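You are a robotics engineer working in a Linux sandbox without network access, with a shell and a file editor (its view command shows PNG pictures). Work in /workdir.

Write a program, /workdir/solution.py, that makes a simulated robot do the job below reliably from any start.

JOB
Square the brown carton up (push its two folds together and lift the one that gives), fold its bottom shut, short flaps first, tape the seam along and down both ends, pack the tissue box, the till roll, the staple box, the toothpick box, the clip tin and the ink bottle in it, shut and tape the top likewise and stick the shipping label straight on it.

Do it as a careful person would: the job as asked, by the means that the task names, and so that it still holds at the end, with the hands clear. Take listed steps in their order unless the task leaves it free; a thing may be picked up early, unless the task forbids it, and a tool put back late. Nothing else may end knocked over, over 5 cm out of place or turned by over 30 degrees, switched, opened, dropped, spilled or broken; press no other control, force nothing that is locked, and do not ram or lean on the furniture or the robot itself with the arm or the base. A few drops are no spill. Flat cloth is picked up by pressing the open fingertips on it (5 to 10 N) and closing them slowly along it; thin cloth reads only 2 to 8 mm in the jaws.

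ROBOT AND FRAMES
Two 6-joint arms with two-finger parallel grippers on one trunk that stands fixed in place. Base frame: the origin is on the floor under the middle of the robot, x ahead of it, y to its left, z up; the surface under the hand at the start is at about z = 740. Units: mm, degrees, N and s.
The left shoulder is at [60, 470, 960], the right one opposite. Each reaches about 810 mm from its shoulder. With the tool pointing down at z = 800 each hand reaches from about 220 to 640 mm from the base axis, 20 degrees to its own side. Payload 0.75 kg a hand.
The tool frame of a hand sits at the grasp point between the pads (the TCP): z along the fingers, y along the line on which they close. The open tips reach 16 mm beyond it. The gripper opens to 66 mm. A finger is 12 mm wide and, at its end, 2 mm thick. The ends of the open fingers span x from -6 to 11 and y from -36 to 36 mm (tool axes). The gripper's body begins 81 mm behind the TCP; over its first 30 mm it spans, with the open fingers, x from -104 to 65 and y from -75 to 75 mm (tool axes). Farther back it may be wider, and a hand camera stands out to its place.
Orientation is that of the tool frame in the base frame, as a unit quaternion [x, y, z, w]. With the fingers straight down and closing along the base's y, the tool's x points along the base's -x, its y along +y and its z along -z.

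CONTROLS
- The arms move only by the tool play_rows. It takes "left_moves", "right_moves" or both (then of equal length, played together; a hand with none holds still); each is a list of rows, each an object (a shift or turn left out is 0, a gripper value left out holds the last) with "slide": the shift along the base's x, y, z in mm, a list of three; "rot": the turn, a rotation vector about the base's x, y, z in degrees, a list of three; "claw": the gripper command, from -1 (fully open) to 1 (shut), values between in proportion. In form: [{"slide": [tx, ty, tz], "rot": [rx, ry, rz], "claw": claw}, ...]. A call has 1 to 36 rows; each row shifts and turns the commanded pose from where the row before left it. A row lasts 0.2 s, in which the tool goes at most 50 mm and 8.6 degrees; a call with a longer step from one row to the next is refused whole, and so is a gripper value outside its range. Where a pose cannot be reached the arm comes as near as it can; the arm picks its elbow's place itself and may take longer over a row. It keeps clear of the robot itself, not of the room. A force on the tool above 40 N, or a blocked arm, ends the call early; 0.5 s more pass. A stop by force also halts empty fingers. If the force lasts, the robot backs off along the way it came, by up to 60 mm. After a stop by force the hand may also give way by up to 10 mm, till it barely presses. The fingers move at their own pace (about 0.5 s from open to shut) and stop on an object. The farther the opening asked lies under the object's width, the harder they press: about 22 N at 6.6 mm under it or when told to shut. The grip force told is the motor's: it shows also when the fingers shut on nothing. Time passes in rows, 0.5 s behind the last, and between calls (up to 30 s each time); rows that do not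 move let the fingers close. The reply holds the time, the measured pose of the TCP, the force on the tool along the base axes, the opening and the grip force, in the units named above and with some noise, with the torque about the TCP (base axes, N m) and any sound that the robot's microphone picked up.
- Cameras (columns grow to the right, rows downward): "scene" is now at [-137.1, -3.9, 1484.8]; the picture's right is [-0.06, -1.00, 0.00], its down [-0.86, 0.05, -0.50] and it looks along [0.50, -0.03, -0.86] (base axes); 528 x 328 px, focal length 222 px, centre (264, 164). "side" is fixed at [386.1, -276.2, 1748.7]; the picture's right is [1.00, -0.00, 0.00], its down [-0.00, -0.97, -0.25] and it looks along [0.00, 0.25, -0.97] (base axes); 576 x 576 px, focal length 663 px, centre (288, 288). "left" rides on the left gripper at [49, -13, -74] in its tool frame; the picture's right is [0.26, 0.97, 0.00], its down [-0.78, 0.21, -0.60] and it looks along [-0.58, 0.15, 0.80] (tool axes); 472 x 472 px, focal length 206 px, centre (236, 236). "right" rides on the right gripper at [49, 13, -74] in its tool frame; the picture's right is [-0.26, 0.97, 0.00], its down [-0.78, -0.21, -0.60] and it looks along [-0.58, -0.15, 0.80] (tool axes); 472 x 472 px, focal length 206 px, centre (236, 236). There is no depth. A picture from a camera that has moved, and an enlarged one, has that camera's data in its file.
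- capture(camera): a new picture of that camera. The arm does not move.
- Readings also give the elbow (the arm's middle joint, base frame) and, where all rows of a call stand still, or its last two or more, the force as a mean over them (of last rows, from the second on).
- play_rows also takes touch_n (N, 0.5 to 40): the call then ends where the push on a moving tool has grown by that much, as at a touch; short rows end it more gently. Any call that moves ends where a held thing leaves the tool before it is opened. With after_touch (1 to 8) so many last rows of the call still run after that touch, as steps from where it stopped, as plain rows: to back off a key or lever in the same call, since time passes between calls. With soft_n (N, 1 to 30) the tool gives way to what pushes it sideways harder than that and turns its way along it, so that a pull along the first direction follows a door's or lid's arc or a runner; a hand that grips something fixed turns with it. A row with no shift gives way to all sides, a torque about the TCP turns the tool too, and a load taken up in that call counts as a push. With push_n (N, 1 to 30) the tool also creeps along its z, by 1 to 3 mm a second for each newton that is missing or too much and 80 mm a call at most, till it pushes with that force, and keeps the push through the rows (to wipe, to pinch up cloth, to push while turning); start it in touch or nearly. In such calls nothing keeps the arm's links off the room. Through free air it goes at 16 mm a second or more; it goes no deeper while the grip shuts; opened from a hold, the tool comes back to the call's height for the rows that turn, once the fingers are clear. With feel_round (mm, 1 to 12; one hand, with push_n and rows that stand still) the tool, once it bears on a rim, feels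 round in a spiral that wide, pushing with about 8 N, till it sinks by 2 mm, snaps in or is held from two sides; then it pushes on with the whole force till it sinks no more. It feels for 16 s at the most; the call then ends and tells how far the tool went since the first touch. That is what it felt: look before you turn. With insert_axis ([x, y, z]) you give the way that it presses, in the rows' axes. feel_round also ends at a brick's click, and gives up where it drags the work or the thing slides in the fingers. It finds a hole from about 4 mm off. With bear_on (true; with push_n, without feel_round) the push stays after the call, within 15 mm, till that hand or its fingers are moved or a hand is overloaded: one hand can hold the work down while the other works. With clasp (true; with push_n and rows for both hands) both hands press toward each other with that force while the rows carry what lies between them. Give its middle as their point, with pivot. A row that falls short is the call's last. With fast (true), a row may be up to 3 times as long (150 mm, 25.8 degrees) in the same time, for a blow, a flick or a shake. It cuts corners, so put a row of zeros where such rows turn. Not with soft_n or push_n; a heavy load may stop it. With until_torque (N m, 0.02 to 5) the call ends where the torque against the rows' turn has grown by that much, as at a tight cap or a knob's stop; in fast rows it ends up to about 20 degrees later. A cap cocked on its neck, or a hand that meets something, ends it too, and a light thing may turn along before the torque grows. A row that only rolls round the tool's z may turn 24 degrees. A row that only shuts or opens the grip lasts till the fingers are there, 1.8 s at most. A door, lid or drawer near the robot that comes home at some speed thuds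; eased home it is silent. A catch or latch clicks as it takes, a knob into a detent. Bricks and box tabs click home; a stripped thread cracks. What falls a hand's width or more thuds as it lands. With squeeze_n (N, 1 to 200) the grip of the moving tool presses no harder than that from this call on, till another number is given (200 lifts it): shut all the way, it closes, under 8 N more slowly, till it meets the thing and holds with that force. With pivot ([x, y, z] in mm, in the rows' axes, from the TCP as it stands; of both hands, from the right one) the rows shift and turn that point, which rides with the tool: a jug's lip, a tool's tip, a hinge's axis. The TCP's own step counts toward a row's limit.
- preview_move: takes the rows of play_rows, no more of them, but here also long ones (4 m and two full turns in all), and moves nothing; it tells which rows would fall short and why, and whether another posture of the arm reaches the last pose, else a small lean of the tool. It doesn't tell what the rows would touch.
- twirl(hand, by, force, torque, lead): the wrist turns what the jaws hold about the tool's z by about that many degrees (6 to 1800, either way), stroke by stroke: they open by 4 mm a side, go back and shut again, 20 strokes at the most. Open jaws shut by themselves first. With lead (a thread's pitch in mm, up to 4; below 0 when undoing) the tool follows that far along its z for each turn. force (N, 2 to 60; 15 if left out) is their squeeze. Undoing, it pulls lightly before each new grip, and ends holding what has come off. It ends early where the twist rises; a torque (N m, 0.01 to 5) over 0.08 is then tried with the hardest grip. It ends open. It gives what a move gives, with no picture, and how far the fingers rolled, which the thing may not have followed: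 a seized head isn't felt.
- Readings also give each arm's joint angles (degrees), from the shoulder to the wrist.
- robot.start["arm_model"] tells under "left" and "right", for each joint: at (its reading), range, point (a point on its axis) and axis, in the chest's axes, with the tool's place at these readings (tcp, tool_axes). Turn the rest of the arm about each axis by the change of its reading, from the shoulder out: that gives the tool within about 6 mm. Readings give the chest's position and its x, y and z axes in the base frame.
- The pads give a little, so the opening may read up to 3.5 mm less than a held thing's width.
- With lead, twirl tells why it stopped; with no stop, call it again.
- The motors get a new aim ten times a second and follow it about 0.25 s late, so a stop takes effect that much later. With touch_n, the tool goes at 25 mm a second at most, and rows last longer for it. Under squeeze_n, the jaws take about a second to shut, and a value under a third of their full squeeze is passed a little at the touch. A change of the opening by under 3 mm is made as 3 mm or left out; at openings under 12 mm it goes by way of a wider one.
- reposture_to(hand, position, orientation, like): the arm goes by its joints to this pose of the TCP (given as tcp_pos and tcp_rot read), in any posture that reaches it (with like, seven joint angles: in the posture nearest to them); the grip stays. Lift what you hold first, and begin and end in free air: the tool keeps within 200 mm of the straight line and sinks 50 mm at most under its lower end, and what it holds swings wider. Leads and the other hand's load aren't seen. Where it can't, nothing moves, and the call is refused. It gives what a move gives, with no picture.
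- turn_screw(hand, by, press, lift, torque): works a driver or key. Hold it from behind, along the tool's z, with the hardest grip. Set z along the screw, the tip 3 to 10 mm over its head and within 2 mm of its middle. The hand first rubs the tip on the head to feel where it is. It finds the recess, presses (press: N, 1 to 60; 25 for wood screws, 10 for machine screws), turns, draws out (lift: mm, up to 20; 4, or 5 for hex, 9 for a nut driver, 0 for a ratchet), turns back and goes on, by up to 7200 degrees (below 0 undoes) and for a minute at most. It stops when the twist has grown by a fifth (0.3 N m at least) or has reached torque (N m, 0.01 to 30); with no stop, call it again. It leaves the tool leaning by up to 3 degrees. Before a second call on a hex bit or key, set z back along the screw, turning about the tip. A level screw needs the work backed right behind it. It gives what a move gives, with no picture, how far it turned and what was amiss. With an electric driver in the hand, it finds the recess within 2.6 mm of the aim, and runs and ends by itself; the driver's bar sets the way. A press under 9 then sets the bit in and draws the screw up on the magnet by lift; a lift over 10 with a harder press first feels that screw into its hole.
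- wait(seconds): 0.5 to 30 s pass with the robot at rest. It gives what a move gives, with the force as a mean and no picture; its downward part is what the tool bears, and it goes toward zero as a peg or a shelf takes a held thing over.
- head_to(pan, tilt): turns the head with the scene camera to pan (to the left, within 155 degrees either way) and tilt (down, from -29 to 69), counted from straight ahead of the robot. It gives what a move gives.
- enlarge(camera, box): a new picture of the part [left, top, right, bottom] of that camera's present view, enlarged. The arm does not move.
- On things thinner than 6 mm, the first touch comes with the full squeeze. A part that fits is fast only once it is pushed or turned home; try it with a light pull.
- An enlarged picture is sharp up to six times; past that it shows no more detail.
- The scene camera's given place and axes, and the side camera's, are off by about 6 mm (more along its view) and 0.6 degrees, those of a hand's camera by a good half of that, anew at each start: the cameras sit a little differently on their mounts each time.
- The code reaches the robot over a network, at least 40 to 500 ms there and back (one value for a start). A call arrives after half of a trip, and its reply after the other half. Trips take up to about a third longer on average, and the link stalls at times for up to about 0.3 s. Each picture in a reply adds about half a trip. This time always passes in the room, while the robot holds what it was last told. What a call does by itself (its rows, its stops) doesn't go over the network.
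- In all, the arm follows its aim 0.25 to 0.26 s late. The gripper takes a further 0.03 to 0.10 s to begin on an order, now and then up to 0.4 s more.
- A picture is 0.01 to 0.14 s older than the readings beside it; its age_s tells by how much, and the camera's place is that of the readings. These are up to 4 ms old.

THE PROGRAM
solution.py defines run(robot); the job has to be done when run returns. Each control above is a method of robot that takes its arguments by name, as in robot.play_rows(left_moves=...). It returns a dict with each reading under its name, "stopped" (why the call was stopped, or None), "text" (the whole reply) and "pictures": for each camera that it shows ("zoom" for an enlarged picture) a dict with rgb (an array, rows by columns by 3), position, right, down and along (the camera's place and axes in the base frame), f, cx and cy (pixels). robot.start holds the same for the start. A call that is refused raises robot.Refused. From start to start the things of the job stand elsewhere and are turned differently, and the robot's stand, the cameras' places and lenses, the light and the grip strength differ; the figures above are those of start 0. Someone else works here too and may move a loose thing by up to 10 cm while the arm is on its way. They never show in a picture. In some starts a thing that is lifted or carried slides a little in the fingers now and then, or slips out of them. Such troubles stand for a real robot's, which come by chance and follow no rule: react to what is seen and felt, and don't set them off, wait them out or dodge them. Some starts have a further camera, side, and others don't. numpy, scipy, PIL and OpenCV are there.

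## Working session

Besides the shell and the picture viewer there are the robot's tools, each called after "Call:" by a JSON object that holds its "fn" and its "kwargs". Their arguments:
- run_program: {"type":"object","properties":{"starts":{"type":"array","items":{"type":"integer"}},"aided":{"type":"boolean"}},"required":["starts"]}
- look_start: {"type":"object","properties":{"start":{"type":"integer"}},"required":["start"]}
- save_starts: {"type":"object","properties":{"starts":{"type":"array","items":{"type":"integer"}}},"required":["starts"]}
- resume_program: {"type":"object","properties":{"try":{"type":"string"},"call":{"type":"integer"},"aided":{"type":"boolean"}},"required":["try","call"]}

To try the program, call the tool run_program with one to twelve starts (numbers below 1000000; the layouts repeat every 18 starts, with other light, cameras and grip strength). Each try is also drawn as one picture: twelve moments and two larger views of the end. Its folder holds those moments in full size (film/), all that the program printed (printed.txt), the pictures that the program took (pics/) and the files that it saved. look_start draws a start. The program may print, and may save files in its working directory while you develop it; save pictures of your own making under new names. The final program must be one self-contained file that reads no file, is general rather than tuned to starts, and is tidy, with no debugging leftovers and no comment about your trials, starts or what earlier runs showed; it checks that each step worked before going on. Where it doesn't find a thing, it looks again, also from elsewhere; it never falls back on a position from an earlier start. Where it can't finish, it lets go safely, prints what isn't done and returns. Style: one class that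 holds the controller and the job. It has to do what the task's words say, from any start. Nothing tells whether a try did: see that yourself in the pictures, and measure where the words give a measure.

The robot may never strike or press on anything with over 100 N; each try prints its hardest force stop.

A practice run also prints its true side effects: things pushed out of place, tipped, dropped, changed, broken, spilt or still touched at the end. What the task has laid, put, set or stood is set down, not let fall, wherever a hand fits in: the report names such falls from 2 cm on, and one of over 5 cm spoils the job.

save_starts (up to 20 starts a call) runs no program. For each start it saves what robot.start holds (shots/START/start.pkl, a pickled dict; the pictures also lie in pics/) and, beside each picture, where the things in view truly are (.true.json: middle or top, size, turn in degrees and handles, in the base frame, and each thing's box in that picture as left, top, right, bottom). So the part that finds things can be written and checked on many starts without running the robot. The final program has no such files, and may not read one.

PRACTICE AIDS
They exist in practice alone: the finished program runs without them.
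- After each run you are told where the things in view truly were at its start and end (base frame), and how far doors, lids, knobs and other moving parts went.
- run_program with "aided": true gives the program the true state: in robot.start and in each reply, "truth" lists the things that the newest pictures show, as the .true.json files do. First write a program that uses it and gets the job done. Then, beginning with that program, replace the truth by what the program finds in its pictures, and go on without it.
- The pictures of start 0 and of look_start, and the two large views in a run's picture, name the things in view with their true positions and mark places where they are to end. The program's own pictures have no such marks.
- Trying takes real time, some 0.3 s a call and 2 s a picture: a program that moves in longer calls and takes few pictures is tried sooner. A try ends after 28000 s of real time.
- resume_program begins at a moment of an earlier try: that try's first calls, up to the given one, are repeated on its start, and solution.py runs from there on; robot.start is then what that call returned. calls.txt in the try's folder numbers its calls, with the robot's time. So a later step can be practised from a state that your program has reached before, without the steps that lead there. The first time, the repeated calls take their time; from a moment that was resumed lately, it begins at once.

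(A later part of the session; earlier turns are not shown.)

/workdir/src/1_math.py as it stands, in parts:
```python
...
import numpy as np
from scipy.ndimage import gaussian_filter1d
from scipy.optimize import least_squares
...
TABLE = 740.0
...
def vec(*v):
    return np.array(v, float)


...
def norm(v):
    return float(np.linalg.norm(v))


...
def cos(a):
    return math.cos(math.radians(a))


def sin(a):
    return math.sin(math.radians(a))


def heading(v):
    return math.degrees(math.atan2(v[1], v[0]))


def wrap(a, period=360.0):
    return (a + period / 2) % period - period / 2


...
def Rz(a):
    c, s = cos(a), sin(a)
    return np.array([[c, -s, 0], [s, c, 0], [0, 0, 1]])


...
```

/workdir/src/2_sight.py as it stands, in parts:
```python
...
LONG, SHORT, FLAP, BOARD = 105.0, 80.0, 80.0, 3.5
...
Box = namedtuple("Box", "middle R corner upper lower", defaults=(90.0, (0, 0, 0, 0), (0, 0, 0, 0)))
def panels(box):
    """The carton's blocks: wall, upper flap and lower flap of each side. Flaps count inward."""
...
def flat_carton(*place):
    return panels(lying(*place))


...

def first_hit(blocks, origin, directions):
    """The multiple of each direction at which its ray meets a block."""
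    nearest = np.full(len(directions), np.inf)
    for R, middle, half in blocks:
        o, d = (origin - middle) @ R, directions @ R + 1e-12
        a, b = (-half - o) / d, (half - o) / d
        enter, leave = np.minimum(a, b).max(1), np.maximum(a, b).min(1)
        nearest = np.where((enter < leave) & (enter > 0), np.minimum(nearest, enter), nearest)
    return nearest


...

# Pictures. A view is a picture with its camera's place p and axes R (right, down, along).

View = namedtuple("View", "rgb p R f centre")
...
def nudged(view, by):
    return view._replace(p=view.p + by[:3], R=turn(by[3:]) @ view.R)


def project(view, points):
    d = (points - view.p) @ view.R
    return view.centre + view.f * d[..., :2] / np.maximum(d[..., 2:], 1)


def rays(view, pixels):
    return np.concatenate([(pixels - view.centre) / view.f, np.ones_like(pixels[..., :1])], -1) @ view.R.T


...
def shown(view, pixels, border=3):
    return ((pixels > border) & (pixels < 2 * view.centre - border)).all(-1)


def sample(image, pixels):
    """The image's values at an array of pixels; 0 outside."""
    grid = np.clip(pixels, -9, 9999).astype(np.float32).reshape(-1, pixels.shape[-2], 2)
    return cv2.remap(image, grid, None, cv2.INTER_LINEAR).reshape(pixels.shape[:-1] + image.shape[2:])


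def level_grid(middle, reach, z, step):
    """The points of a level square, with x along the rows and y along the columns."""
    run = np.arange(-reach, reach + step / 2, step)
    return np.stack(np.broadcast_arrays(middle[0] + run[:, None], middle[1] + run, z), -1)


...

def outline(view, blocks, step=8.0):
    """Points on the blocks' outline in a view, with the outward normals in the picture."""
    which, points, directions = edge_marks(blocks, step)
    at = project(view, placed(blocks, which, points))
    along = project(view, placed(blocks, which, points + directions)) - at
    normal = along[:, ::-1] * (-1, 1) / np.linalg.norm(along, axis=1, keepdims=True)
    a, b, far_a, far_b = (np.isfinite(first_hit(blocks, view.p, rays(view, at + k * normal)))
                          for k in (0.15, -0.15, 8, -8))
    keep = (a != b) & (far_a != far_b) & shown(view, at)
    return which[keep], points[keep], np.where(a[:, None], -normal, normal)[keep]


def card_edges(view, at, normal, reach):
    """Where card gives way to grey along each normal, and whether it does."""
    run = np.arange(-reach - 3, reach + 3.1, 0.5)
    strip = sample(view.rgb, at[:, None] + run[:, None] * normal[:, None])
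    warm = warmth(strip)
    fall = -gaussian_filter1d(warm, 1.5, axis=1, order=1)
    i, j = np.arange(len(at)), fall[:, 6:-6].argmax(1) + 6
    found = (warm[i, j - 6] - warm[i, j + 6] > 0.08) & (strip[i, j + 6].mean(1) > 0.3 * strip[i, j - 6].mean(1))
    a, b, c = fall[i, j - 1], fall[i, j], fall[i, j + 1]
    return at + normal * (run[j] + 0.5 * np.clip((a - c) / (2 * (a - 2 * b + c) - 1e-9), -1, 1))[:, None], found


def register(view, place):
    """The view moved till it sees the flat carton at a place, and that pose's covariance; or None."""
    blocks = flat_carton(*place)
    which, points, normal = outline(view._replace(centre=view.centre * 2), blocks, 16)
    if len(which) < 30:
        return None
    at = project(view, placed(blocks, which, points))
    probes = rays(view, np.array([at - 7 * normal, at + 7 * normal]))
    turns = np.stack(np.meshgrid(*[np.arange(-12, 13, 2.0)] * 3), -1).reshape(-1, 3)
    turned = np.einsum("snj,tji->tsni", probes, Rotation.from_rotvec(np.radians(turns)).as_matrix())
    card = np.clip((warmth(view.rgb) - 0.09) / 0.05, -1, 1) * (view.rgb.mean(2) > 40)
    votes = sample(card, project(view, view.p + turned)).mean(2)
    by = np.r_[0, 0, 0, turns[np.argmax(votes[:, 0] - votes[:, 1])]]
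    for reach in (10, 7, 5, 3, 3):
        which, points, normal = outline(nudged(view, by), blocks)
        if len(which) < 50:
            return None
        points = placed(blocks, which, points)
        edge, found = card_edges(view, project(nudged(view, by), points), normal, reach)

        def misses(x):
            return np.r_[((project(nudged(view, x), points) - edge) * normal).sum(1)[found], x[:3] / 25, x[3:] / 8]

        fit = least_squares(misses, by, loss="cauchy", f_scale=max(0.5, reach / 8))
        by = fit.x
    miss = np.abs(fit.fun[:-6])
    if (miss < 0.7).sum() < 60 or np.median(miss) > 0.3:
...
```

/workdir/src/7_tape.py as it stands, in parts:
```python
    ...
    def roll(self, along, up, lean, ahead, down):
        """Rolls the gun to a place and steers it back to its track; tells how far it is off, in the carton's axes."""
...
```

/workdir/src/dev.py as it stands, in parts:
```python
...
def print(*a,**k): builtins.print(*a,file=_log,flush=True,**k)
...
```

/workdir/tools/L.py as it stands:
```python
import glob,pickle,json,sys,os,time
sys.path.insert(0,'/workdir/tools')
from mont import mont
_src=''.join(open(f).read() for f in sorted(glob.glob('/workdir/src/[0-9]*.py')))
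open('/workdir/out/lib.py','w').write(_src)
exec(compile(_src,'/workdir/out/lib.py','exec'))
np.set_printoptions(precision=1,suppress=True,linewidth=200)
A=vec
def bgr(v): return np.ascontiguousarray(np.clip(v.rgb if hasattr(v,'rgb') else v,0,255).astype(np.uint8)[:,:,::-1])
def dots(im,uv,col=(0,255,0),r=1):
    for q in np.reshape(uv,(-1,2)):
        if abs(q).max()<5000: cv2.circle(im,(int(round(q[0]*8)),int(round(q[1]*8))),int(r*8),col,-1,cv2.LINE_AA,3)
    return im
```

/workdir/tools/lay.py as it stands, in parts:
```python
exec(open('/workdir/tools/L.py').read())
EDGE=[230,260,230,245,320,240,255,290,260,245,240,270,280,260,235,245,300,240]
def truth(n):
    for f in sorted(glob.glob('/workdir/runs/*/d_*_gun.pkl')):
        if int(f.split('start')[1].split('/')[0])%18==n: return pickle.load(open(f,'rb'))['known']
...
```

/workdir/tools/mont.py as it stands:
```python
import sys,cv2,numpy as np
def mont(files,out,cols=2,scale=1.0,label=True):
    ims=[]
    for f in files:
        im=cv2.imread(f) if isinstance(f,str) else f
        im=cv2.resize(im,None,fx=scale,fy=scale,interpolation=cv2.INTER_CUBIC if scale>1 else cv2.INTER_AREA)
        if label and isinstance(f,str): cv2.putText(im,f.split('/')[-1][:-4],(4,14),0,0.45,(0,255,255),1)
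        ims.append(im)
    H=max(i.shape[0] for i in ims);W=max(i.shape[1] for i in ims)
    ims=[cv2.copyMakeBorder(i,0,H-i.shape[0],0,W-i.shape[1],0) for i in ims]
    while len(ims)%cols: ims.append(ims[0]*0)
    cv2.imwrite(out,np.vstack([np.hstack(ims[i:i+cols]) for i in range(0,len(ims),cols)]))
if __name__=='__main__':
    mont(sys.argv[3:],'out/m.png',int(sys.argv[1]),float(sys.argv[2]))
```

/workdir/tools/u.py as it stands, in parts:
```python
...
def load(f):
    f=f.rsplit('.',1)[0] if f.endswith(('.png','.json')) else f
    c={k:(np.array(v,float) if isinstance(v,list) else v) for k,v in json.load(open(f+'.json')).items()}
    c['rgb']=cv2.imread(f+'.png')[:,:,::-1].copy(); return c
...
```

```bash
cd /workdir && R=$(ls -d runs/* | tail -1); cut -c1-220 $R/log.txt; python3 tools/mont.py 4 0.8 $(ls $R/pics/*.png | sort -V | tail -14 | sed -n '1,2p;4p;6,14p')
```

```text
[680] above [  4 -54  50] yaw -1.7246146112781844 35 [866.0, 925.0]
[684] -29 56 [  4 -54  30] yaw -1.7246146112781844 35 [846.0, 906.0]
[684]  | l e=[0 0 0] r=0 f=[-3 -2  4] op=0
[686] -35 40 [  4 -55  21] yaw -1.7246146112781844 25 [844.0, 890.0]
[686]  | l e=[ 1 -1  0] r=1 f=[-3 -1  4] op=0
[688] -39 25 [  2 -56  14] yaw -1.7246146112781844 16 [845.0, 876.0]
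[688]  | l e=[ 1 -3  0] r=0 f=[-6 -3  5] op=0
[690] -40 14 [  2 -56   9] yaw -1.7246146112781844 7 [845.0, 865.0]
[690]  | l e=[ 1 -3  0] r=0 f=[-7 -3  5] op=0
CHECKPOINT 691 laid t=1293
[697] pressed [  2 -56   9] yaw -1.7246146112781844 10 [845.0, 865.0]
[697]  | l e=[ 1 -3  0] r=0 f=[-5 -2  4] op=0 | r e=[ 0 -1 -2] r=1 f=[  0  -1 -12] op=40
[699] opened [  1 -56   5] yaw -1.7246146112781844 4 [845.0, 857.0]
[702] left away [  0 -56   0] yaw -1.7246146112781844 4 [845.0, 848.0]
CHECKPOINT 703 left away t=1304
[705] right up [  0 -56  -1] yaw -1.7246146112781844 0 [845.0, 846.0]
```

View /workdir/out/m.png

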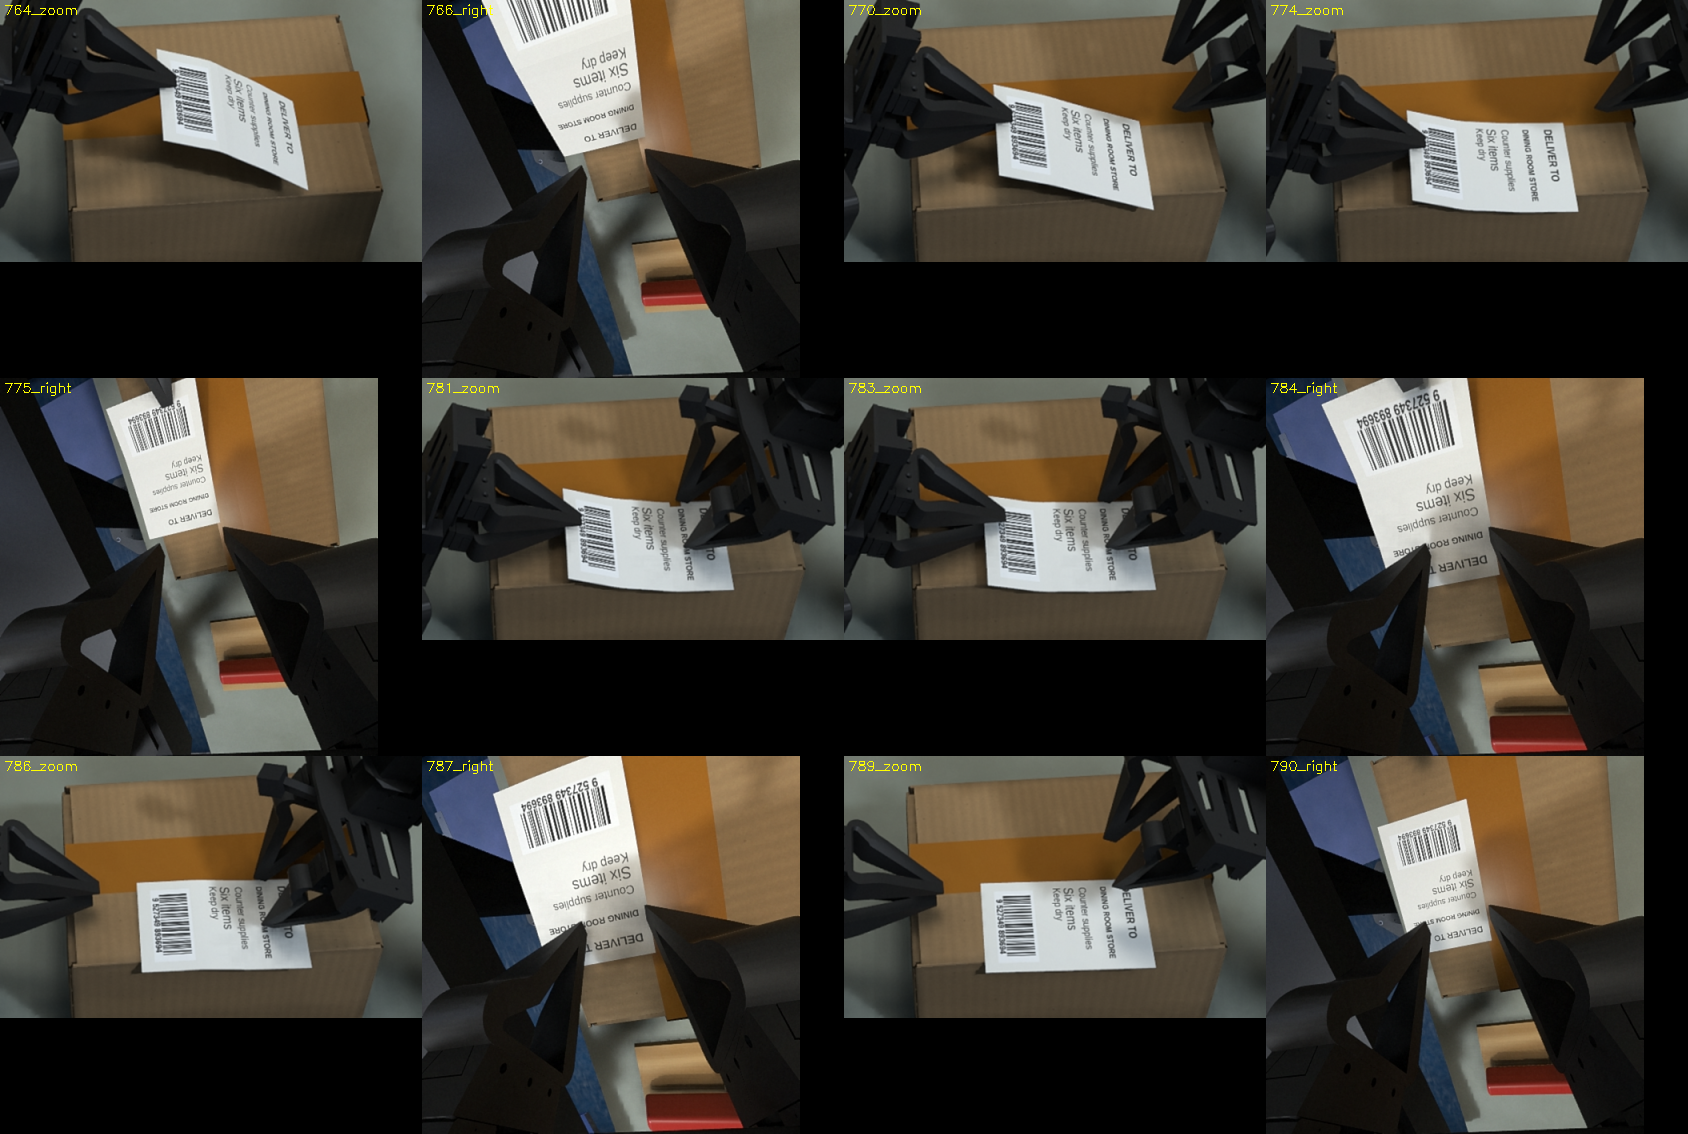

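```bash
cd /workdir
python3 - <<'EOF'
import glob,collections,re
c=collections.defaultdict(list)
for f in sorted(glob.glob('/workdir/runs/*/d_*.pkl')):
    c[f.split('_')[-1][:-4]].append(f.split('/')[3])
for k,v in c.items(): print(k,len(v),dict(collections.Counter(x.split('start')[1] for x in v)))
EOF
cat tools/mont.py; cat > /tmp/a.py <<'EOF'
exec(open('/workdir/tools/L.py').read())
ims=[];seen=set()
for f in sorted(glob.glob('/workdir/runs/*/d_*_goods.pkl')):
    s=f.split('start')[1].split('/')[0]
    if s in seen: continue
    seen.add(s); d=pickle.load(open(f,'rb')); im=bgr(d['view'][0]); cv2.putText(im,s,(3,15),0,.6,(0,255,255)); ims.append(im)
ims=ims[:12]; cv2.imwrite('/workdir/out/m.png',np.vstack([np.hstack(ims[i:i+3]) for i in range(0,12,3)]))
EOF
python3 /tmp/a.py
```

```text
cal 9 {'13': 1, '0': 1, '11': 1, '16': 1, '3': 1, '4': 1, '5': 1, '9': 2}
flat 51 {'13': 1, '0': 1, '11': 1, '16': 1, '3': 1, '4': 1, '5': 1, '9': 1, '1': 4, '7': 6, '2': 20, '6': 4, '10': 6, '8': 3}
goods 24 {'13': 1, '0': 1, '11': 1, '16': 1, '3': 1, '4': 1, '5': 1, '9': 1, '1': 1, '7': 1, '2': 1, '6': 1, '10': 11, '8': 1}
gun 17 {'13': 1, '0': 1, '11': 1, '16': 1, '3': 1, '4': 1, '5': 1, '9': 1, '1': 1, '7': 1, '2': 1, '6': 1, '10': 4, '8': 1}
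box 56 {'1': 1, '7': 2, '2': 1, '6': 1, '10': 50, '8': 1}
tube 1 {'7': 1}
held 22 {'10': 22}
near 2 {'10': 2}
good 2 {'10': 2}
import sys,cv2,numpy as np
def mont(files,out,cols=2,scale=1.0,label=True):
    ims=[]
    for f in files:
        im=cv2.imread(f) if isinstance(f,str) else f
        im=cv2.resize(im,None,fx=scale,fy=scale,interpolation=cv2.INTER_CUBIC if scale>1 else cv2.INTER_AREA)
        if label and isinstance(f,str): cv2.putText(im,f.split('/')[-1][:-4],(4,14),0,0.45,(0,255,255),1)
        ims.append(im)
    H=max(i.shape[0] for i in ims);W=max(i.shape[1] for i in ims)
    ims=[cv2.copyMakeBorder(i,0,H-i.shape[0],0,W-i.shape[1],0) for i in ims]
    while len(ims)%cols: ims.append(ims[0]*0)
    cv2.imwrite(out,np.vstack([np.hstack(ims[i:i+cols]) for i in range(0,len(ims),cols)]))
if __name__=='__main__':
    mont(sys.argv[3:],'out/m.png',int(sys.argv[1]),float(sys.argv[2]))
```

View /workdir/out/m.png

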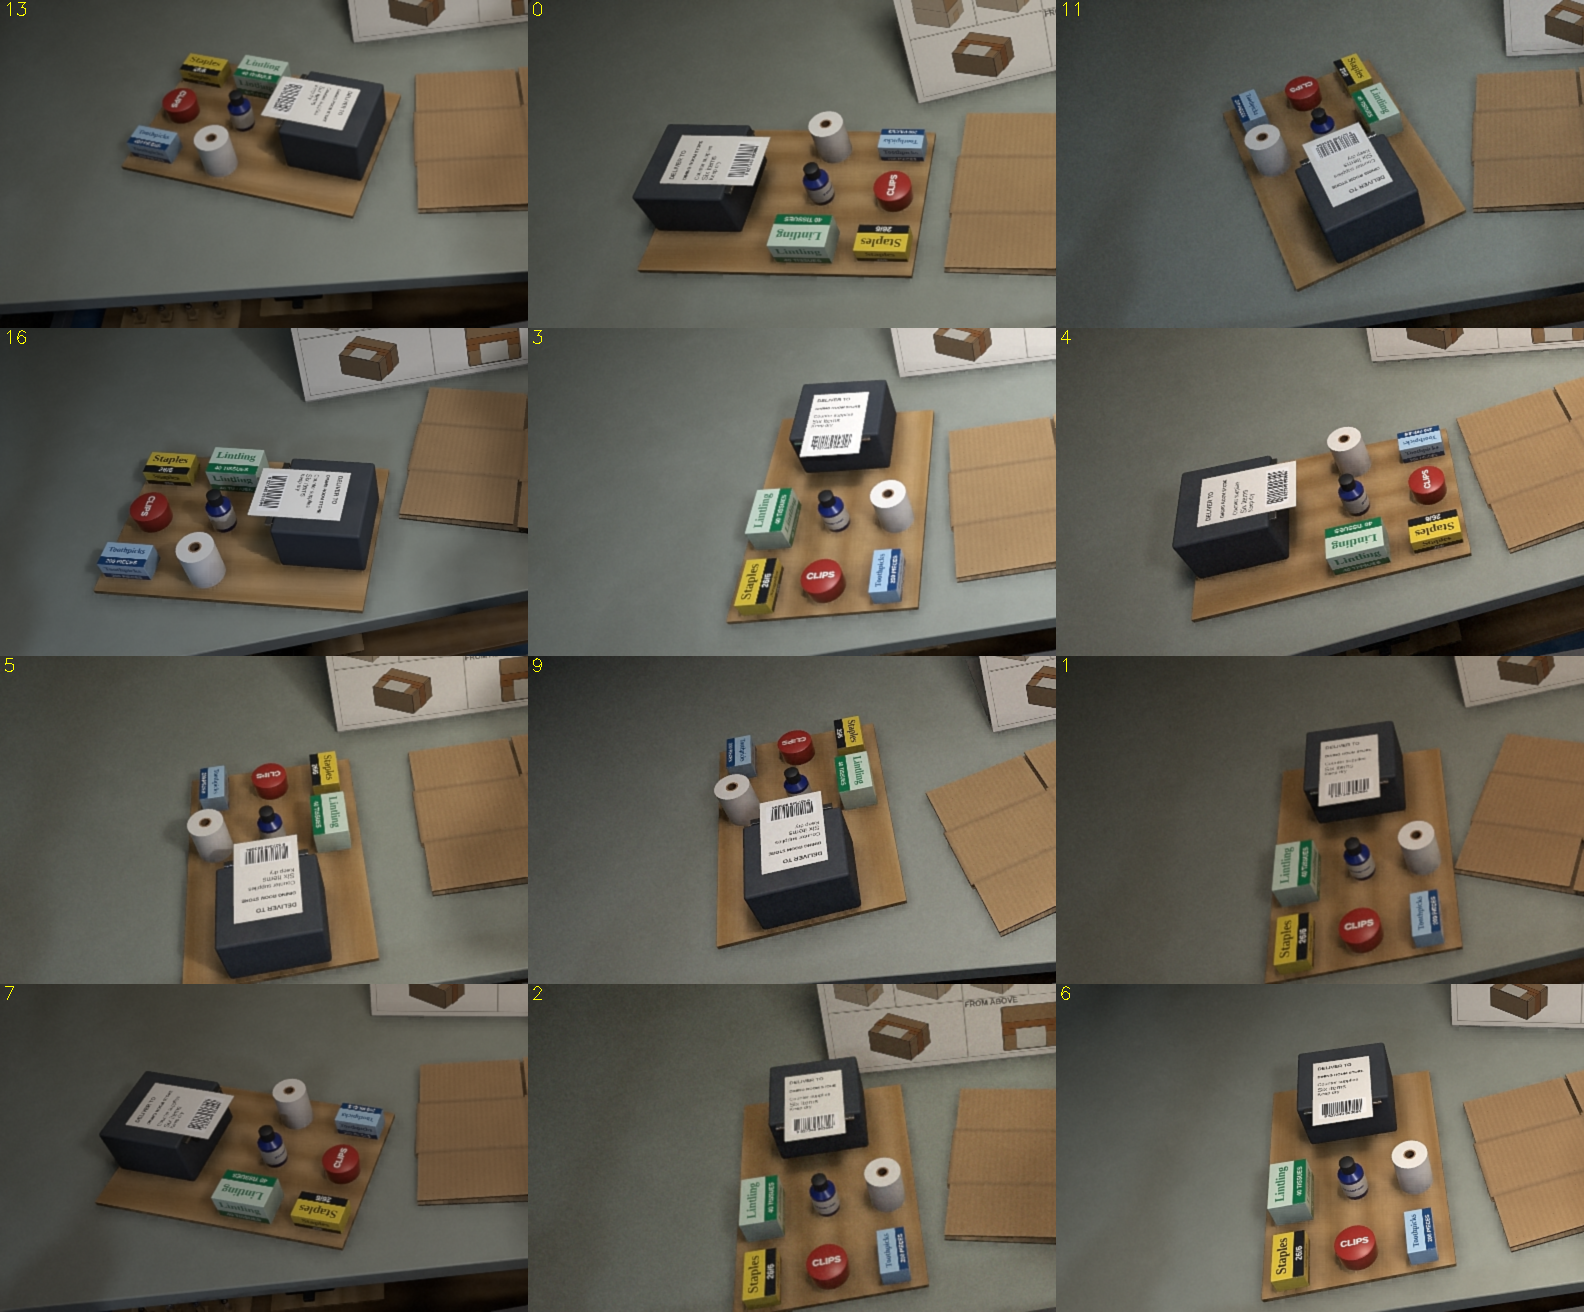

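```bash
cd /workdir && cat > /tmp/a.py <<'EOF'
exec(open('/workdir/tools/L.py').read())
ims=[]
def add(f,k='view'):
    d=pickle.load(open(f,'rb'))
    if k not in d: return
    im=bgr(d[k][0]); cv2.putText(im,f[14:17]+f[-16:-4],(3,15),0,.5,(0,255,255)); ims.append(im)
for f in sorted(glob.glob('/workdir/runs/*/d_*_gun.pkl'))[1:14:5]: add(f)
for f in sorted(glob.glob('/workdir/runs/094*/d_*_held.pkl')): add(f,'head')
F=sorted(glob.glob('/workdir/runs/*/d_*_box.pkl'))
for i,f in enumerate(F):
    d=pickle.load(open(f,'rb'))
    if 'true' in d: b=Box(*d['true']); print(i,f[14:17],f[-13:-8],'L' if b.R[2,2]<.7 else 'U',round(b.corner),np.round(b.upper).astype(int),int(b.lower[0]),'balls' in d,end=' | ')
for i in (8,12,20,24,28,34,50): add(F[i])
mont(ims,'/workdir/out/m.png',3)
EOF
python3 /tmp/a.py
```

```text
3 058 _0149 L 2 [0 0 0 0] 0 True | 4 058 _0113 L 79 [0 0 0 0] 0 True | 5 060 _0142 L 79 [ 0  1 -1  0] 0 True | 6 060 _0105 L 77 [0 0 0 0] 0 True | 7 061 _0149 U 75 [0 1 0 0] 0 True | 8 062 _0147 U 75 [0 1 1 0] 0 True | 9 062 _0149 U 80 [0 1 0 0] 0 True | 10 062 _0151 U 80 [0 1 0 0] 0 True | 11 062 _0153 U 82 [0 1 0 0] 0 True | 12 062 _0157 U 82 [0 1 0 0] 0 True | 13 063 _0170 U 86 [-15  -5  -6  82] 0 True | 14 065 _0179 U 82 [ -1   1   9 -36] 0 True | 15 066 _0158 U 85 [-2  1  0 22] 0 True | 16 066 _0166 U 87 [-2 23  0 22] 0 True | 17 066 _0174 U 88 [ -2 103  -1  97] 0 True | 18 066 _0188 U 91 [90 90 90 90] 0 True | 19 067 _0187 U 91 [90 90 90 90] 0 True | 20 067 _0194 U 91 [90 90 90 90] 0 True | 21 068 _0232 U 88 [68 90 81 89] 0 True | 22 070 _0261 L 90 [ 0  0  0 87] 0 True | 23 072 _0273 U 88 [48 89 53 89] 0 True | 24 075 _0274 U 91 [90 90 90  0] 0 True | 25 082 _0328 U 91 [90 90 90  0] 0 True | 26 083 _0341 U 91 [90 90 90 90] 90 True | 27 085 _0336 U 91 [90 90 90 90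] 0 True | 28 085 _0344 U 91 [90 90 90 90] 0 True | 29 085 _0352 U 91 [90 90 90 90] 0 True | 30 085 _0360 U 91 [90 90 90 90] 0 True | 31 085 _0368 U 91 [90 90 90 90] 0 True | 32 085 _0376 U 91 [90 90 90 90] 0 True | 33 086 _0340 L 89 [0 0 1 0] 90 True | 34 086 _0349 U 89 [1 0 0 0] 0 True | 35 087 _0359 U 89 [ 1 26 -2  0] 90 True | 36 087 _0368 U 89 [ 1 26 -1  0] 90 True | 37 087 _0370 U 89 [ 1 26 -1  0] 90 True | 38 089 _0356 U 89 [-8  0  0  0] 90 True | 39 089 _0359 U 89 [-8  0  0  0] 90 True | 40 089 _0377 U 89 [-8  0  0  0] 90 True | 41 090 _0350 U 89 [1 0 0 0] 90 True | 42 090 _0369 U 89 [1 0 0 0] 90 True | 43 090 _0385 U 89 [1 0 0 0] 90 True | 44 090 _0406 U 89 [1 0 0 0] 90 True | 45 090 _0429 U 89 [1 0 0 0] 90 True | 46 090 _0448 U 89 [1 0 0 0] 90 True | 47 090 _0471 U 89 [1 0 0 0] 90 True | 48 090 _0492 U 89 [1 0 0 0] 90 True | 49 090 _0513 U 89 [1 0 0 0] 90 True | 50 090 _0530 U 89 [1 0 0 0] 90 True | 51 091 _0544 U 89 [1 0 0 0] 90 True | 52 091 _0550 U 89 [  1 100   0  95] 90 True | 53 091 _0565 U 89 [90 90 90 90] 90 True | 54 094 _0651 U 89 [90 90 90 90] 90 True | 55 096 _0675 U 89 [90 90 90 90] 90 True | 
```

View /workdir/out/m.png

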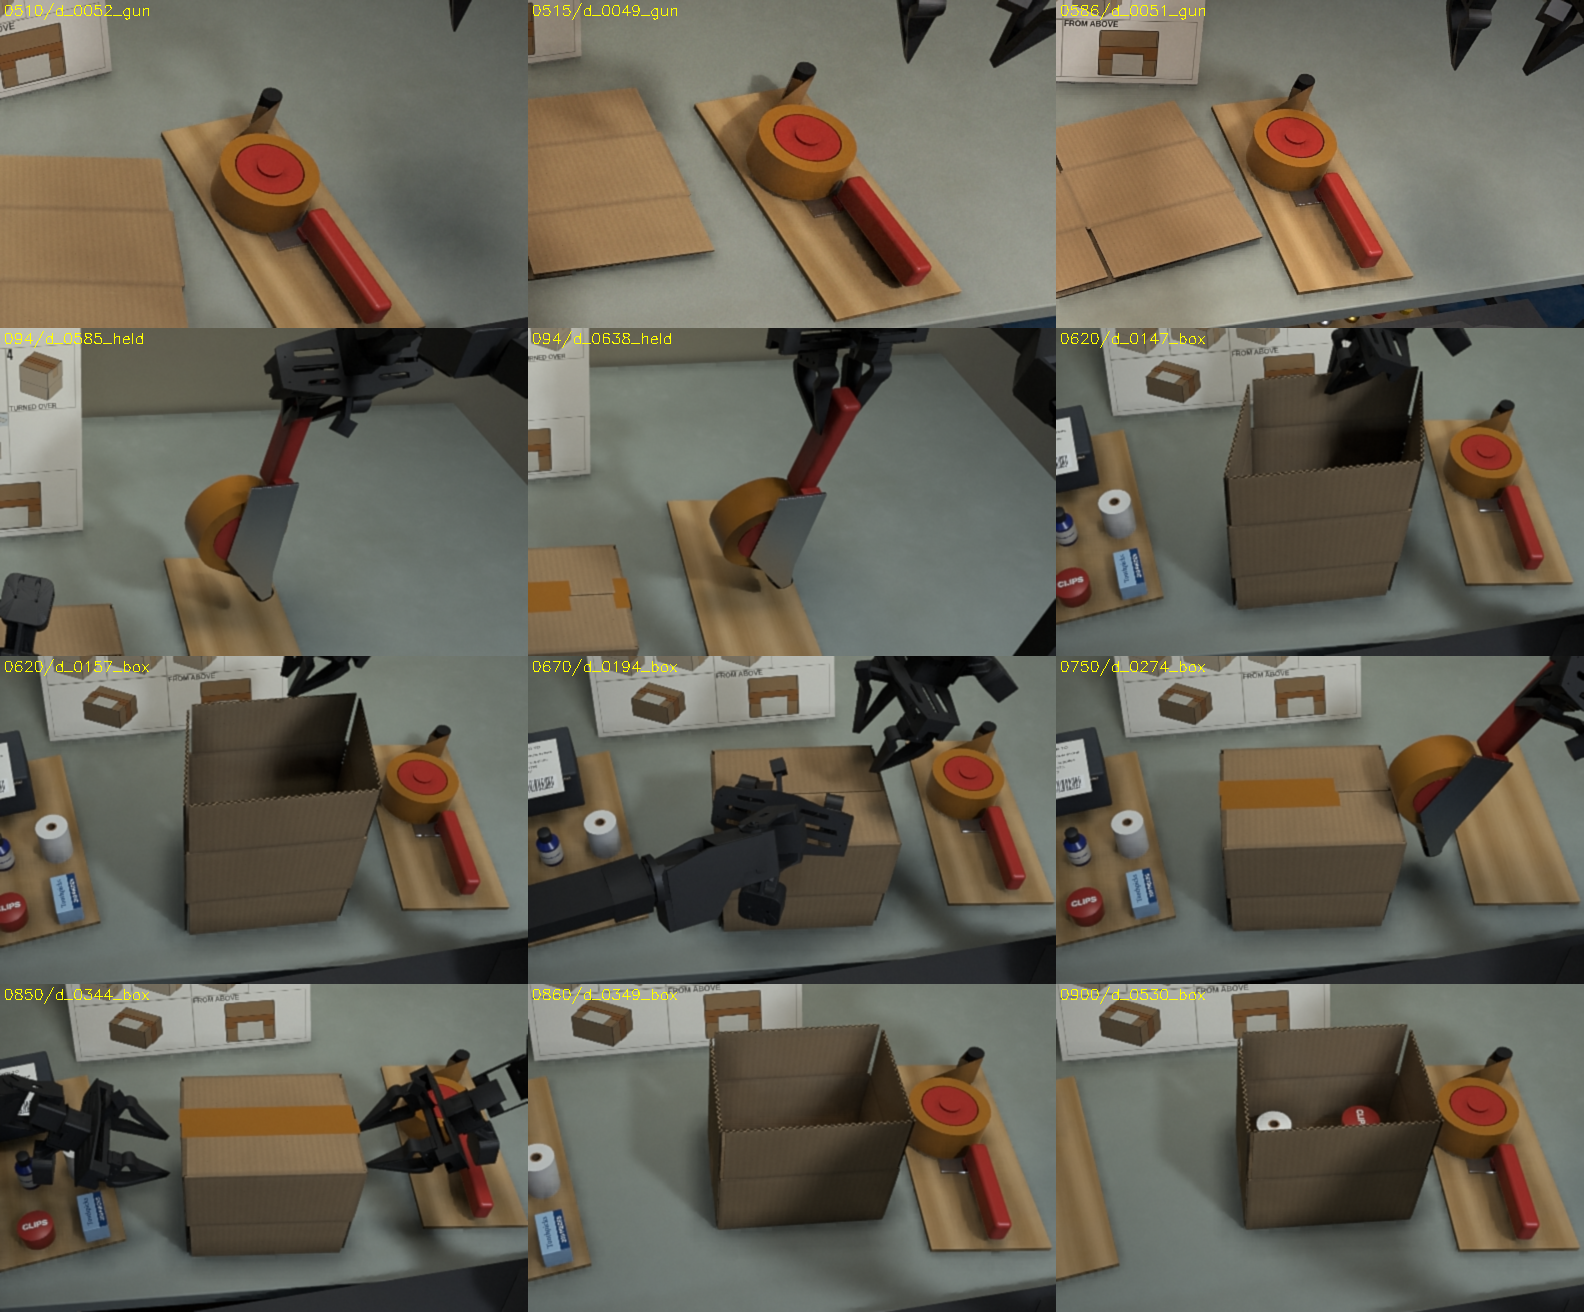

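```bash
cd /workdir && cp -r src old/src_v2 && python3 - <<'EOF'
s=open('src/2_sight.py').read()
a=s.index('def first_hit'); b=s.index('# Pictures.')
shapes=s[:a].rstrip()+'\n'; pics=s[b:]
open('src/2_shapes.py','w').write(shapes)
i=pics.index('def outline'); j=pics.index('def card_edges')
solids='''

# Solids, as the cameras see them. A solid is a convex prism: the corners of its lower and of its upper face.

def prism(polygon, low, high):
    return np.array([[(x, y, z) for x, y in polygon] for z in (low, high)], float)


def slab(x, y, length, width, low, high):
    return prism(vec(x, y) + np.array([(1, 1), (-1, 1), (-1, -1), (1, -1)]) * (length / 2, width / 2), low, high)


def drum(x, y, radius, low, high):
    turns = np.linspace(0, 360, 12 + int(radius / 2), endpoint=False)
    return prism([(x + radius * cos(a), y + radius * sin(a)) for a in turns], low, high)


def solids_of(blocks):
    return [middle + slab(0, 0, 2, 2, -1, 1) * half @ R.T for R, middle, half in blocks]


def posed(solids, p, R):
    return [p + solid @ R.T for solid in solids]


def first_hit(solids, origin, directions):
    """The multiple of each direction at which its ray meets a solid, and the normal there."""
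    nearest, facing = np.full(len(directions), 1e9), np.zeros((len(directions), 3))
    for low, high in solids:
        up = high[0] - low[0]
        normals = np.vstack([np.cross(np.roll(low, -1, 0) - low, up), up, -up])
        normals /= np.linalg.norm(normals, axis=1, keepdims=True)
        slope = normals @ directions.T + 1e-12
        reach = ((np.vstack([low, high[0], low[0]]) - origin) * normals).sum(1)[:, None] / slope
        enter, leave = np.where(slope < 0, reach, 0), np.where(slope > 0, reach, 1e9).min(0)
        hit = (enter.max(0) < np.minimum(leave, nearest)) & (enter.max(0) > 0)
        nearest[hit], facing[hit] = enter[:, hit].max(0), normals[enter[:, hit].argmax(0)]
    return nearest, facing


def edge_marks(solids, step):
    """Marks along the solids' edges: the numbers of an edge's two corners and the part of the way between them."""
    ends, first = [], 0
    for n in (solid.shape[1] for solid in solids):
        ends += [(first + a, first + b) for i in range(n) for a, b in ((i, (i + 1) % n), (n + i, n + (i + 1) % n), (i, n + i))]
        first += 2 * n
    lengths = np.linalg.norm(np.diff(np.vstack([solid.reshape(-1, 3) for solid in solids])[ends], axis=1)[:, 0], axis=1)
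    return np.array([(a, b, (k + 0.5) / count) for (a, b), count in zip(ends, np.ceil((lengths - 3.6) / step))
                     for k in range(int(count))])


def placed(solids, marks, on=0.0):
    a, b = np.vstack([solid.reshape(-1, 3) for solid in solids])[marks[:, :2].T.astype(int)]
    return a + (b - a) * (marks[:, 2:] + on)


'''
new='''def seen_edges(view, solids, step, clutter=((), ()), clear=0.05):
    """The marks on the edges that a view shows, their outward normals in the picture, and which are on the outline.

    The clutter is the solids and the balls that may hide them."""
    marks = edge_marks(solids, step)
    at, depth = project(view, placed(solids, marks)), (placed(solids, marks) - view.p) @ view.R[:, 2]
    along = project(view, placed(solids, marks, 0.01)) - at + 1e-9
    normal = along[:, ::-1] * (-1, 1) / np.linalg.norm(along, axis=1, keepdims=True)
    (a, face_a), (b, face_b) = (first_hit(solids, view.p, rays(view, at + k * normal)) for k in (0.05, -0.05))
    normal[a < b] *= -1
    keep = shown(view, at) & (np.minimum(a, b) > depth - 1.5) & ((np.abs(a - b) > 2.5) | ((face_a * face_b).sum(1) < 0.8))
    keep &= first_hit(clutter[0], view.p, rays(view, at))[0] > depth - 6
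    if len(clutter[1]):
        far = (clutter[1][:, :3] - view.p) @ view.R[:, 2]
        behind = cdist(at, project(view, clutter[1][:, :3])) < view.f * (clutter[1][:, 3] + 4) / far
        keep &= ~(behind & (far < depth[:, None]) & (far > 25)).any(1)
    return marks[keep], normal[keep], first_hit(solids, view.p, rays(view, (at + clear * normal)[keep]))[0] > 1e8


# Colours: the hue and how far it may be off, and the least and most saturation and brightness.
COLOURS = {"card": (30, 16, 0.22, 0.75, 0, 9), "tape": (33, 12, 0.68, 2, 0.3, 9), "red": (0, 16, 0.5, 2, 0.2, 9),
           "yellow": (53, 9, 0.5, 2, 0.3, 9), "green": (140, 35, 0.15, 2, 0.4, 9), "blue": (210, 14, 0.24, 2, 0.6, 9),
           "ink": (233, 11, 0.5, 2, 0.2, 9), "white": (0, 360, -1, 0.17, 1.2, 9)}


def likeness(view, colour):
    """How much each pixel has of a colour, from 0 to 1."""
    hue, off, pale, deep, dark, bright = COLOURS[colour]
    h, s, v = cv2.split(cv2.cvtColor(view.rgb, cv2.COLOR_RGB2HSV))
    v = v / np.percentile(v[::4, ::4], 65)
    inside = np.min([(off - np.abs(wrap(h - hue))) / 6, (s - pale) / 0.08, (deep - s) / 0.08, (v - dark) / 0.3, bright - v], 0)
    return np.clip(inside + 0.5, 0, 1).astype(np.float32)


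def edge_profiles(view, at, normal, run, tint):
    """How sharp an edge runs across each normal at each distance, from 0 to 1; less where the tint is not inside it."""
    sideways = normal[:, ::-1] * (-1, 1)
    lines = at[:, None] + run[:, None] * normal[:, None]
    strips = np.array([sample(view.rgb, lines + k * sideways[:, None]) for k in (-1.5, 0, 1.5)])
    across = np.linalg.norm(gaussian_filter1d(strips.mean(0), 1.2, axis=1, order=1), axis=2) * 2
    along = np.linalg.norm(strips[0] - strips[2], axis=2) / 3
    sharp = np.maximum(0, across - along) / (gaussian_filter1d(strips[1].mean(2), 6, axis=1) + 30)
    peaks = (across == maximum_filter1d(across, 3, axis=1)) * shown(view, lines) * sharp / (sharp + 0.03)
    return peaks if tint is None else peaks * (0.4 + 0.6 * sample(tint, lines - 2.5 * normal[:, None]))


def fit(view, shape, guess, spread, tint=None, clutter=((), ())):
    """The numbers near a guess for which a shape's edges lie on the picture's, and how well, from 0 to 1."""
    x, spread, dice = np.array(guess, float), np.array(spread, float), np.random.default_rng(0)
    step = max(4, np.ptp(np.hstack(shape(x)), axis=(0, 1)).max() / 22)
    for scale, width in ((1, 4), (0.35, 2.2), (0.12, 1.5)):
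        marks, normal, outer = seen_edges(view, shape(x), step, clutter)
        if len(marks) < 20:
            return 0.0, x
        at, weight = project(view, placed(shape(x), marks)), (1 + outer) / (1 + outer).sum()
        slopes = np.array([((project(view, placed(shape(x + d), marks)) - at) * normal).sum(1) * 100 for d in np.diag(spread / 100)])
        reach = int(np.clip(2.5 * scale * np.linalg.norm(slopes, axis=0).max(), 6, 60))
        run, tent = np.arange(-reach, reach + 0.1, 0.5), -(np.arange(-8, 9) / 2 / width) ** 2
        profiles = grey_dilation(edge_profiles(view, at, normal, run, tint), structure=tent[None])
        mean, scatter = np.zeros(len(x)), np.eye(len(x)) * scale ** 2
        for count in (1500, 500, 300, 200, 200, 200):
            tries = dice.multivariate_normal(mean, scatter, count)
            cells = np.clip(2 * (tries @ slopes + reach) + 0.5, 0, 4 * reach).astype(int)
            scores = profiles[np.arange(len(at)), cells] @ weight
            best = tries[np.argsort(0.003 * ((tries + (x - guess) / spread) ** 2).sum(1) - scores)[:24]]
            mean, scatter = best[:8].mean(0), np.cov(best.T) + scatter / 8
        x = x + mean * spread
    return float(scores.max()), x


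def spots(view, tint, middle, reach, size, count=3):
    """The places on a level, within reach of a middle, at which a view shows most of a tint."""
    grid = level_grid(middle, reach, middle[2], 4)
    amount = cv2.GaussianBlur(sample(tint, project(view, grid)), (0, 0), size / 12)
    peaks = (amount == cv2.dilate(amount, np.ones((9, 9)))) & (amount > 0.08)
    return grid[peaks][np.argsort(-amount[peaks])[:count]]


'''
pics=pics[:i]+new+pics[j:]
pics=pics.replace('''    blocks = flat_carton(*place)
    which, points, normal = outline(view._replace(centre=view.centre * 2), blocks, 16)
    if len(which) < 30:
        return None
    at = project(view, placed(blocks, which, points))
''','''    def outline(view, step):
        marks, normal, outer = seen_edges(view, solids, step, clear=8)
        return placed(solids, marks[outer]), normal[outer]

    solids = solids_of(flat_carton(*place))
    points, normal = outline(view, 16)
    if len(points) < 30:
        return None
    at = project(view, points)
''').replace('''        which, points, normal = outline(nudged(view, by), blocks)
        if len(which) < 50:
            return None
        points = placed(blocks, which, points)
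''','''        points, normal = outline(nudged(view, by), 8)
        if len(points) < 50:
            return None
''')
pics=pics.replace("    return marks[keep], normal[keep], first_hit(solids, view.p, rays(view, (at + clear * normal)[keep]))[0] > 1e8","    return marks[keep], normal[keep], np.maximum(a, b)[keep] > 1e8").replace(", clear=0.05","")
pics=pics.replace('''        marks, normal, outer = seen_edges(view, solids, step, clear=8)
''','''        marks, normal, outer = seen_edges(view, solids, step)
        outer &= first_hit(solids, view.p, rays(view, project(view, placed(solids, marks)) + 8 * normal))[0] > 1e8
''')
open('src/2_sight.py','w').write(solids+pics)
s=open('src/1_math.py').read().replace("import gaussian_filter1d","import gaussian_filter1d, grey_dilation, maximum_filter1d"); open('src/1_math.py','w').write(s)
EOF
cat >> tools/L.py <<'EOF'
def V(t): return View(t[0].astype(np.float32),*t[1:])
def load(f): return pickle.load(open(f,'rb'))
def draw(im,view,solids,col=(0,255,0),clutter=((),()),step=5,k=1):
    m,n,o=seen_edges(view,solids,step,clutter); return dots(im,(project(view,placed(solids,m))+.5)*k-.5,col,.7)
def big(v,k): return cv2.resize(bgr(v),None,fx=k,fy=k,interpolation=cv2.INTER_CUBIC)
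def tag(im,t): cv2.putText(im,str(t),(3,15),0,.5,(0,255,255)); return im
EOF
cat > /tmp/a.py <<'EOF'
exec(open('/workdir/tools/L.py').read())
F=sorted(glob.glob('/workdir/runs/*/d_*_box.pkl')); dice=np.random.default_rng(0)
def boxed(box,x):
    R=Rz(x[2]-heading(box.R[:,0]))@box.R
    z=TABLE+BOARD+SHORT*sin(x[3]) if box.R[2,2]<.7 else box.middle[2]
    return Box(A(x[0],x[1],z),R,x[3],tuple(x[4:]),box.lower)
for i in (4,5,6,7,8,12,15,16,17,18,20,21,23,25,28,33,35,41,50,51,52,53,54):
    d=load(F[i]); v=V(d['view']); b=Box(*d['true'])
    if i==25: b=b._replace(upper=(90,)*4)
    x0=A(*b.middle[:2],heading(b.R[:,0]),b.corner,*b.upper); sp=A(12,12,5,5,6,6,6,6); tint=likeness(v,'card'); out=[]; t=time.time()
    for k in range(8):
        q,x=fit(v,lambda x:solids_of(panels(boxed(b,x))),x0+sp*dice.normal(size=8)*(k>0),sp,tint,((),d['balls'])); out.append(np.r_[q,x-x0])
    out=np.array(out); print(i,'%.2fs'%((time.time()-t)/8),(out[:,0]*100).astype(int),out[0,1:],np.abs(out[:,1:5]-out[0,1:5]).max(1))
EOF
OMP_NUM_THREADS=1 python3 /tmp/a.py
```

```text
4 0.05s [70 70 72 71 72 71 71 71] [-2.4 -3.8 -0.6  0.2 -2.6 -0.3 -0.6  0.4] [0.  0.4 0.2 0.1 0.1 0.1 0.1 0.3]
5 0.05s [59 56 57 60 60 57 56 62] [ 2.3 -4.1 -0.5  0.5 -1.9  1.7  1.4  0.5] [0.  0.7 1.  0.3 0.2 0.2 0.4 0.2]
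6 0.06s [66 67 68 67 66 67 66 67] [ 1.1 -1.1 -0.3  0.  -3.4 -2.   0.4  0.8] [0.  0.4 0.4 0.4 0.6 0.2 0.1 0.2]
7 0.07s [61 62 45 62 62 55 50 61] [ 3.8 -4.7 -0.2 -0.3 -0.9  0.2  2.5  0.8] [0.  0.2 8.8 0.2 0.2 0.4 0.8 0.2]
8 0.06s [59 55 54 54 59 48 60 54] [ 4.3 -4.6 -0.2 -0.3 -2.4  0.   1.6  1.2] [0.  0.2 0.1 0.3 0.4 0.3 0.2 0.4]
12 0.07s [59 57 57 55 58 59 57 58] [ 3.8 -4.6 -0.5 -0.3 -1.6  1.   2.6  0.8] [0.  0.2 0.8 1.  0.3 0.1 0.2 0.2]
15 0.06s [57 57 59 49 57 57 59 57] [ 3.4 -5.2 -0.2 -0.3 -1.1  1.3  1.   0.9] [0.  0.4 0.2 0.5 0.3 0.2 0.2 0.3]
16 0.06s [61 59 57 54 61 60 60 62] [ 4.2 -5.1 -0.5 -0.4 -1.5  0.6  2.4  0.4] [0.  0.2 0.4 0.7 0.2 0.2 0.4 0.3]
17 0.05s [65 64 65 65 65 64 65 64] [ 3.8 -4.4 -0.4 -0.1 -1.  -0.4  1.3  1.5] [0.  0.1 0.1 0.1 0.3 0.2 0.1 0.2]
18 0.05s [56 56 54 58 54 58 56 58] [ 3.1 -2.4 -0.5  0.9  0.8  0.3  3.2 -1.9] [0.  0.3 0.2 0.3 0.3 0.3 1.4 0.4]
20 0.05s [59 60 59 60 59 56 60 58] [ 3.1 -3.9 -0.9  0.1  0.7 -1.2  3.6  0.4] [0.  0.2 0.4 0.2 0.1 0.2 0.2 0.3]
21 0.06s [56 56 56 56 54 57 56 56] [ 1.4 -5.9 -0.  -1.  -2.  -1.5  2.9  0.5] [0.  0.2 0.1 0.2 0.3 0.1 0.2 0.9]
23 0.03s [77 74 74 74 74 77 77 74] [-0.4 -2.4 -0.4 -0.2  0.1 -0.1  0.1  0.2] [0.  9.8 1.5 3.4 4.7 0.5 4.5 1.4]
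25 0.06s [44 51 43 42 44 48 48 44] [ 3.5 -4.1 -0.4 -0.1  0.4  1.4  1.8 -0.1] [0.  0.6 0.3 0.2 0.2 0.6 0.5 1.3]
28 0.05s [46 49 48 46 50 44 53 48] [  4.1  -4.6  -0.4  -0.1   0.7  -1.1 -15.5  -2.4] [0.  0.7 0.2 0.7 0.6 0.4 0.4 0.9]
33 0.07s [63 58 57 57 59 59 63 63] [ 2.4 -5.1 -0.8 -0.1  1.1  1.   1.6  0.1] [0.  0.4 0.2 0.  0.1 0.3 0.3 0.3]
35 0.04s [68 67 66 65 48 67 66 67] [ 1.1 -5.3 -0.4 -0.  -1.   0.2 -0.6  0.4] [ 0.   0.2  0.3  0.5 14.   0.5  0.3  0.4]
41 0.05s [64 64 63 66 64 65 65 66] [ 1.5 -4.8 -0.4 -0.3  0.   0.4  1.  -0. ] [0.  0.2 0.1 0.1 0.3 0.1 0.2 0.2]
50 0.05s [64 64 67 64 66 65 63 66] [ 1.3 -5.  -0.4 -0.1 -0.9  2.1  0.8 -0.2] [0.  0.2 0.1 0.2 0.2 0.3 0.3 0.1]
51 0.06s [55 54 56 54 56 56 56 56] [ 2.8 -4.4 -0.5 -0.2 -0.4  0.7  1.1  0.6] [0.  0.2 0.2 0.2 0.2 0.1 0.2 0.2]
52 0.05s [66 55 65 65 65 65 65 63] [ 3.3 -4.  -0.7 -0.  -0.2  1.2  0.8  1.5] [0.  0.5 0.3 0.2 0.2 0.1 0.1 0.3]
53 0.05s [61 58 59 59 58 57 54 58] [ 3.3 -4.3 -0.6 -0.  -2.2  1.7  0.7 -3.4] [0.  0.3 0.5 0.5 0.4 0.3 0.5 0.2]
54 0.05s [54 54 54 53 58 57 58 56] [ 2.8 -4.  -0.5 -0.2 -2.  -0.3  1.1 -0.1] [0.  0.5 0.1 0.2 0.4 0.1 0.1 0.2]
```

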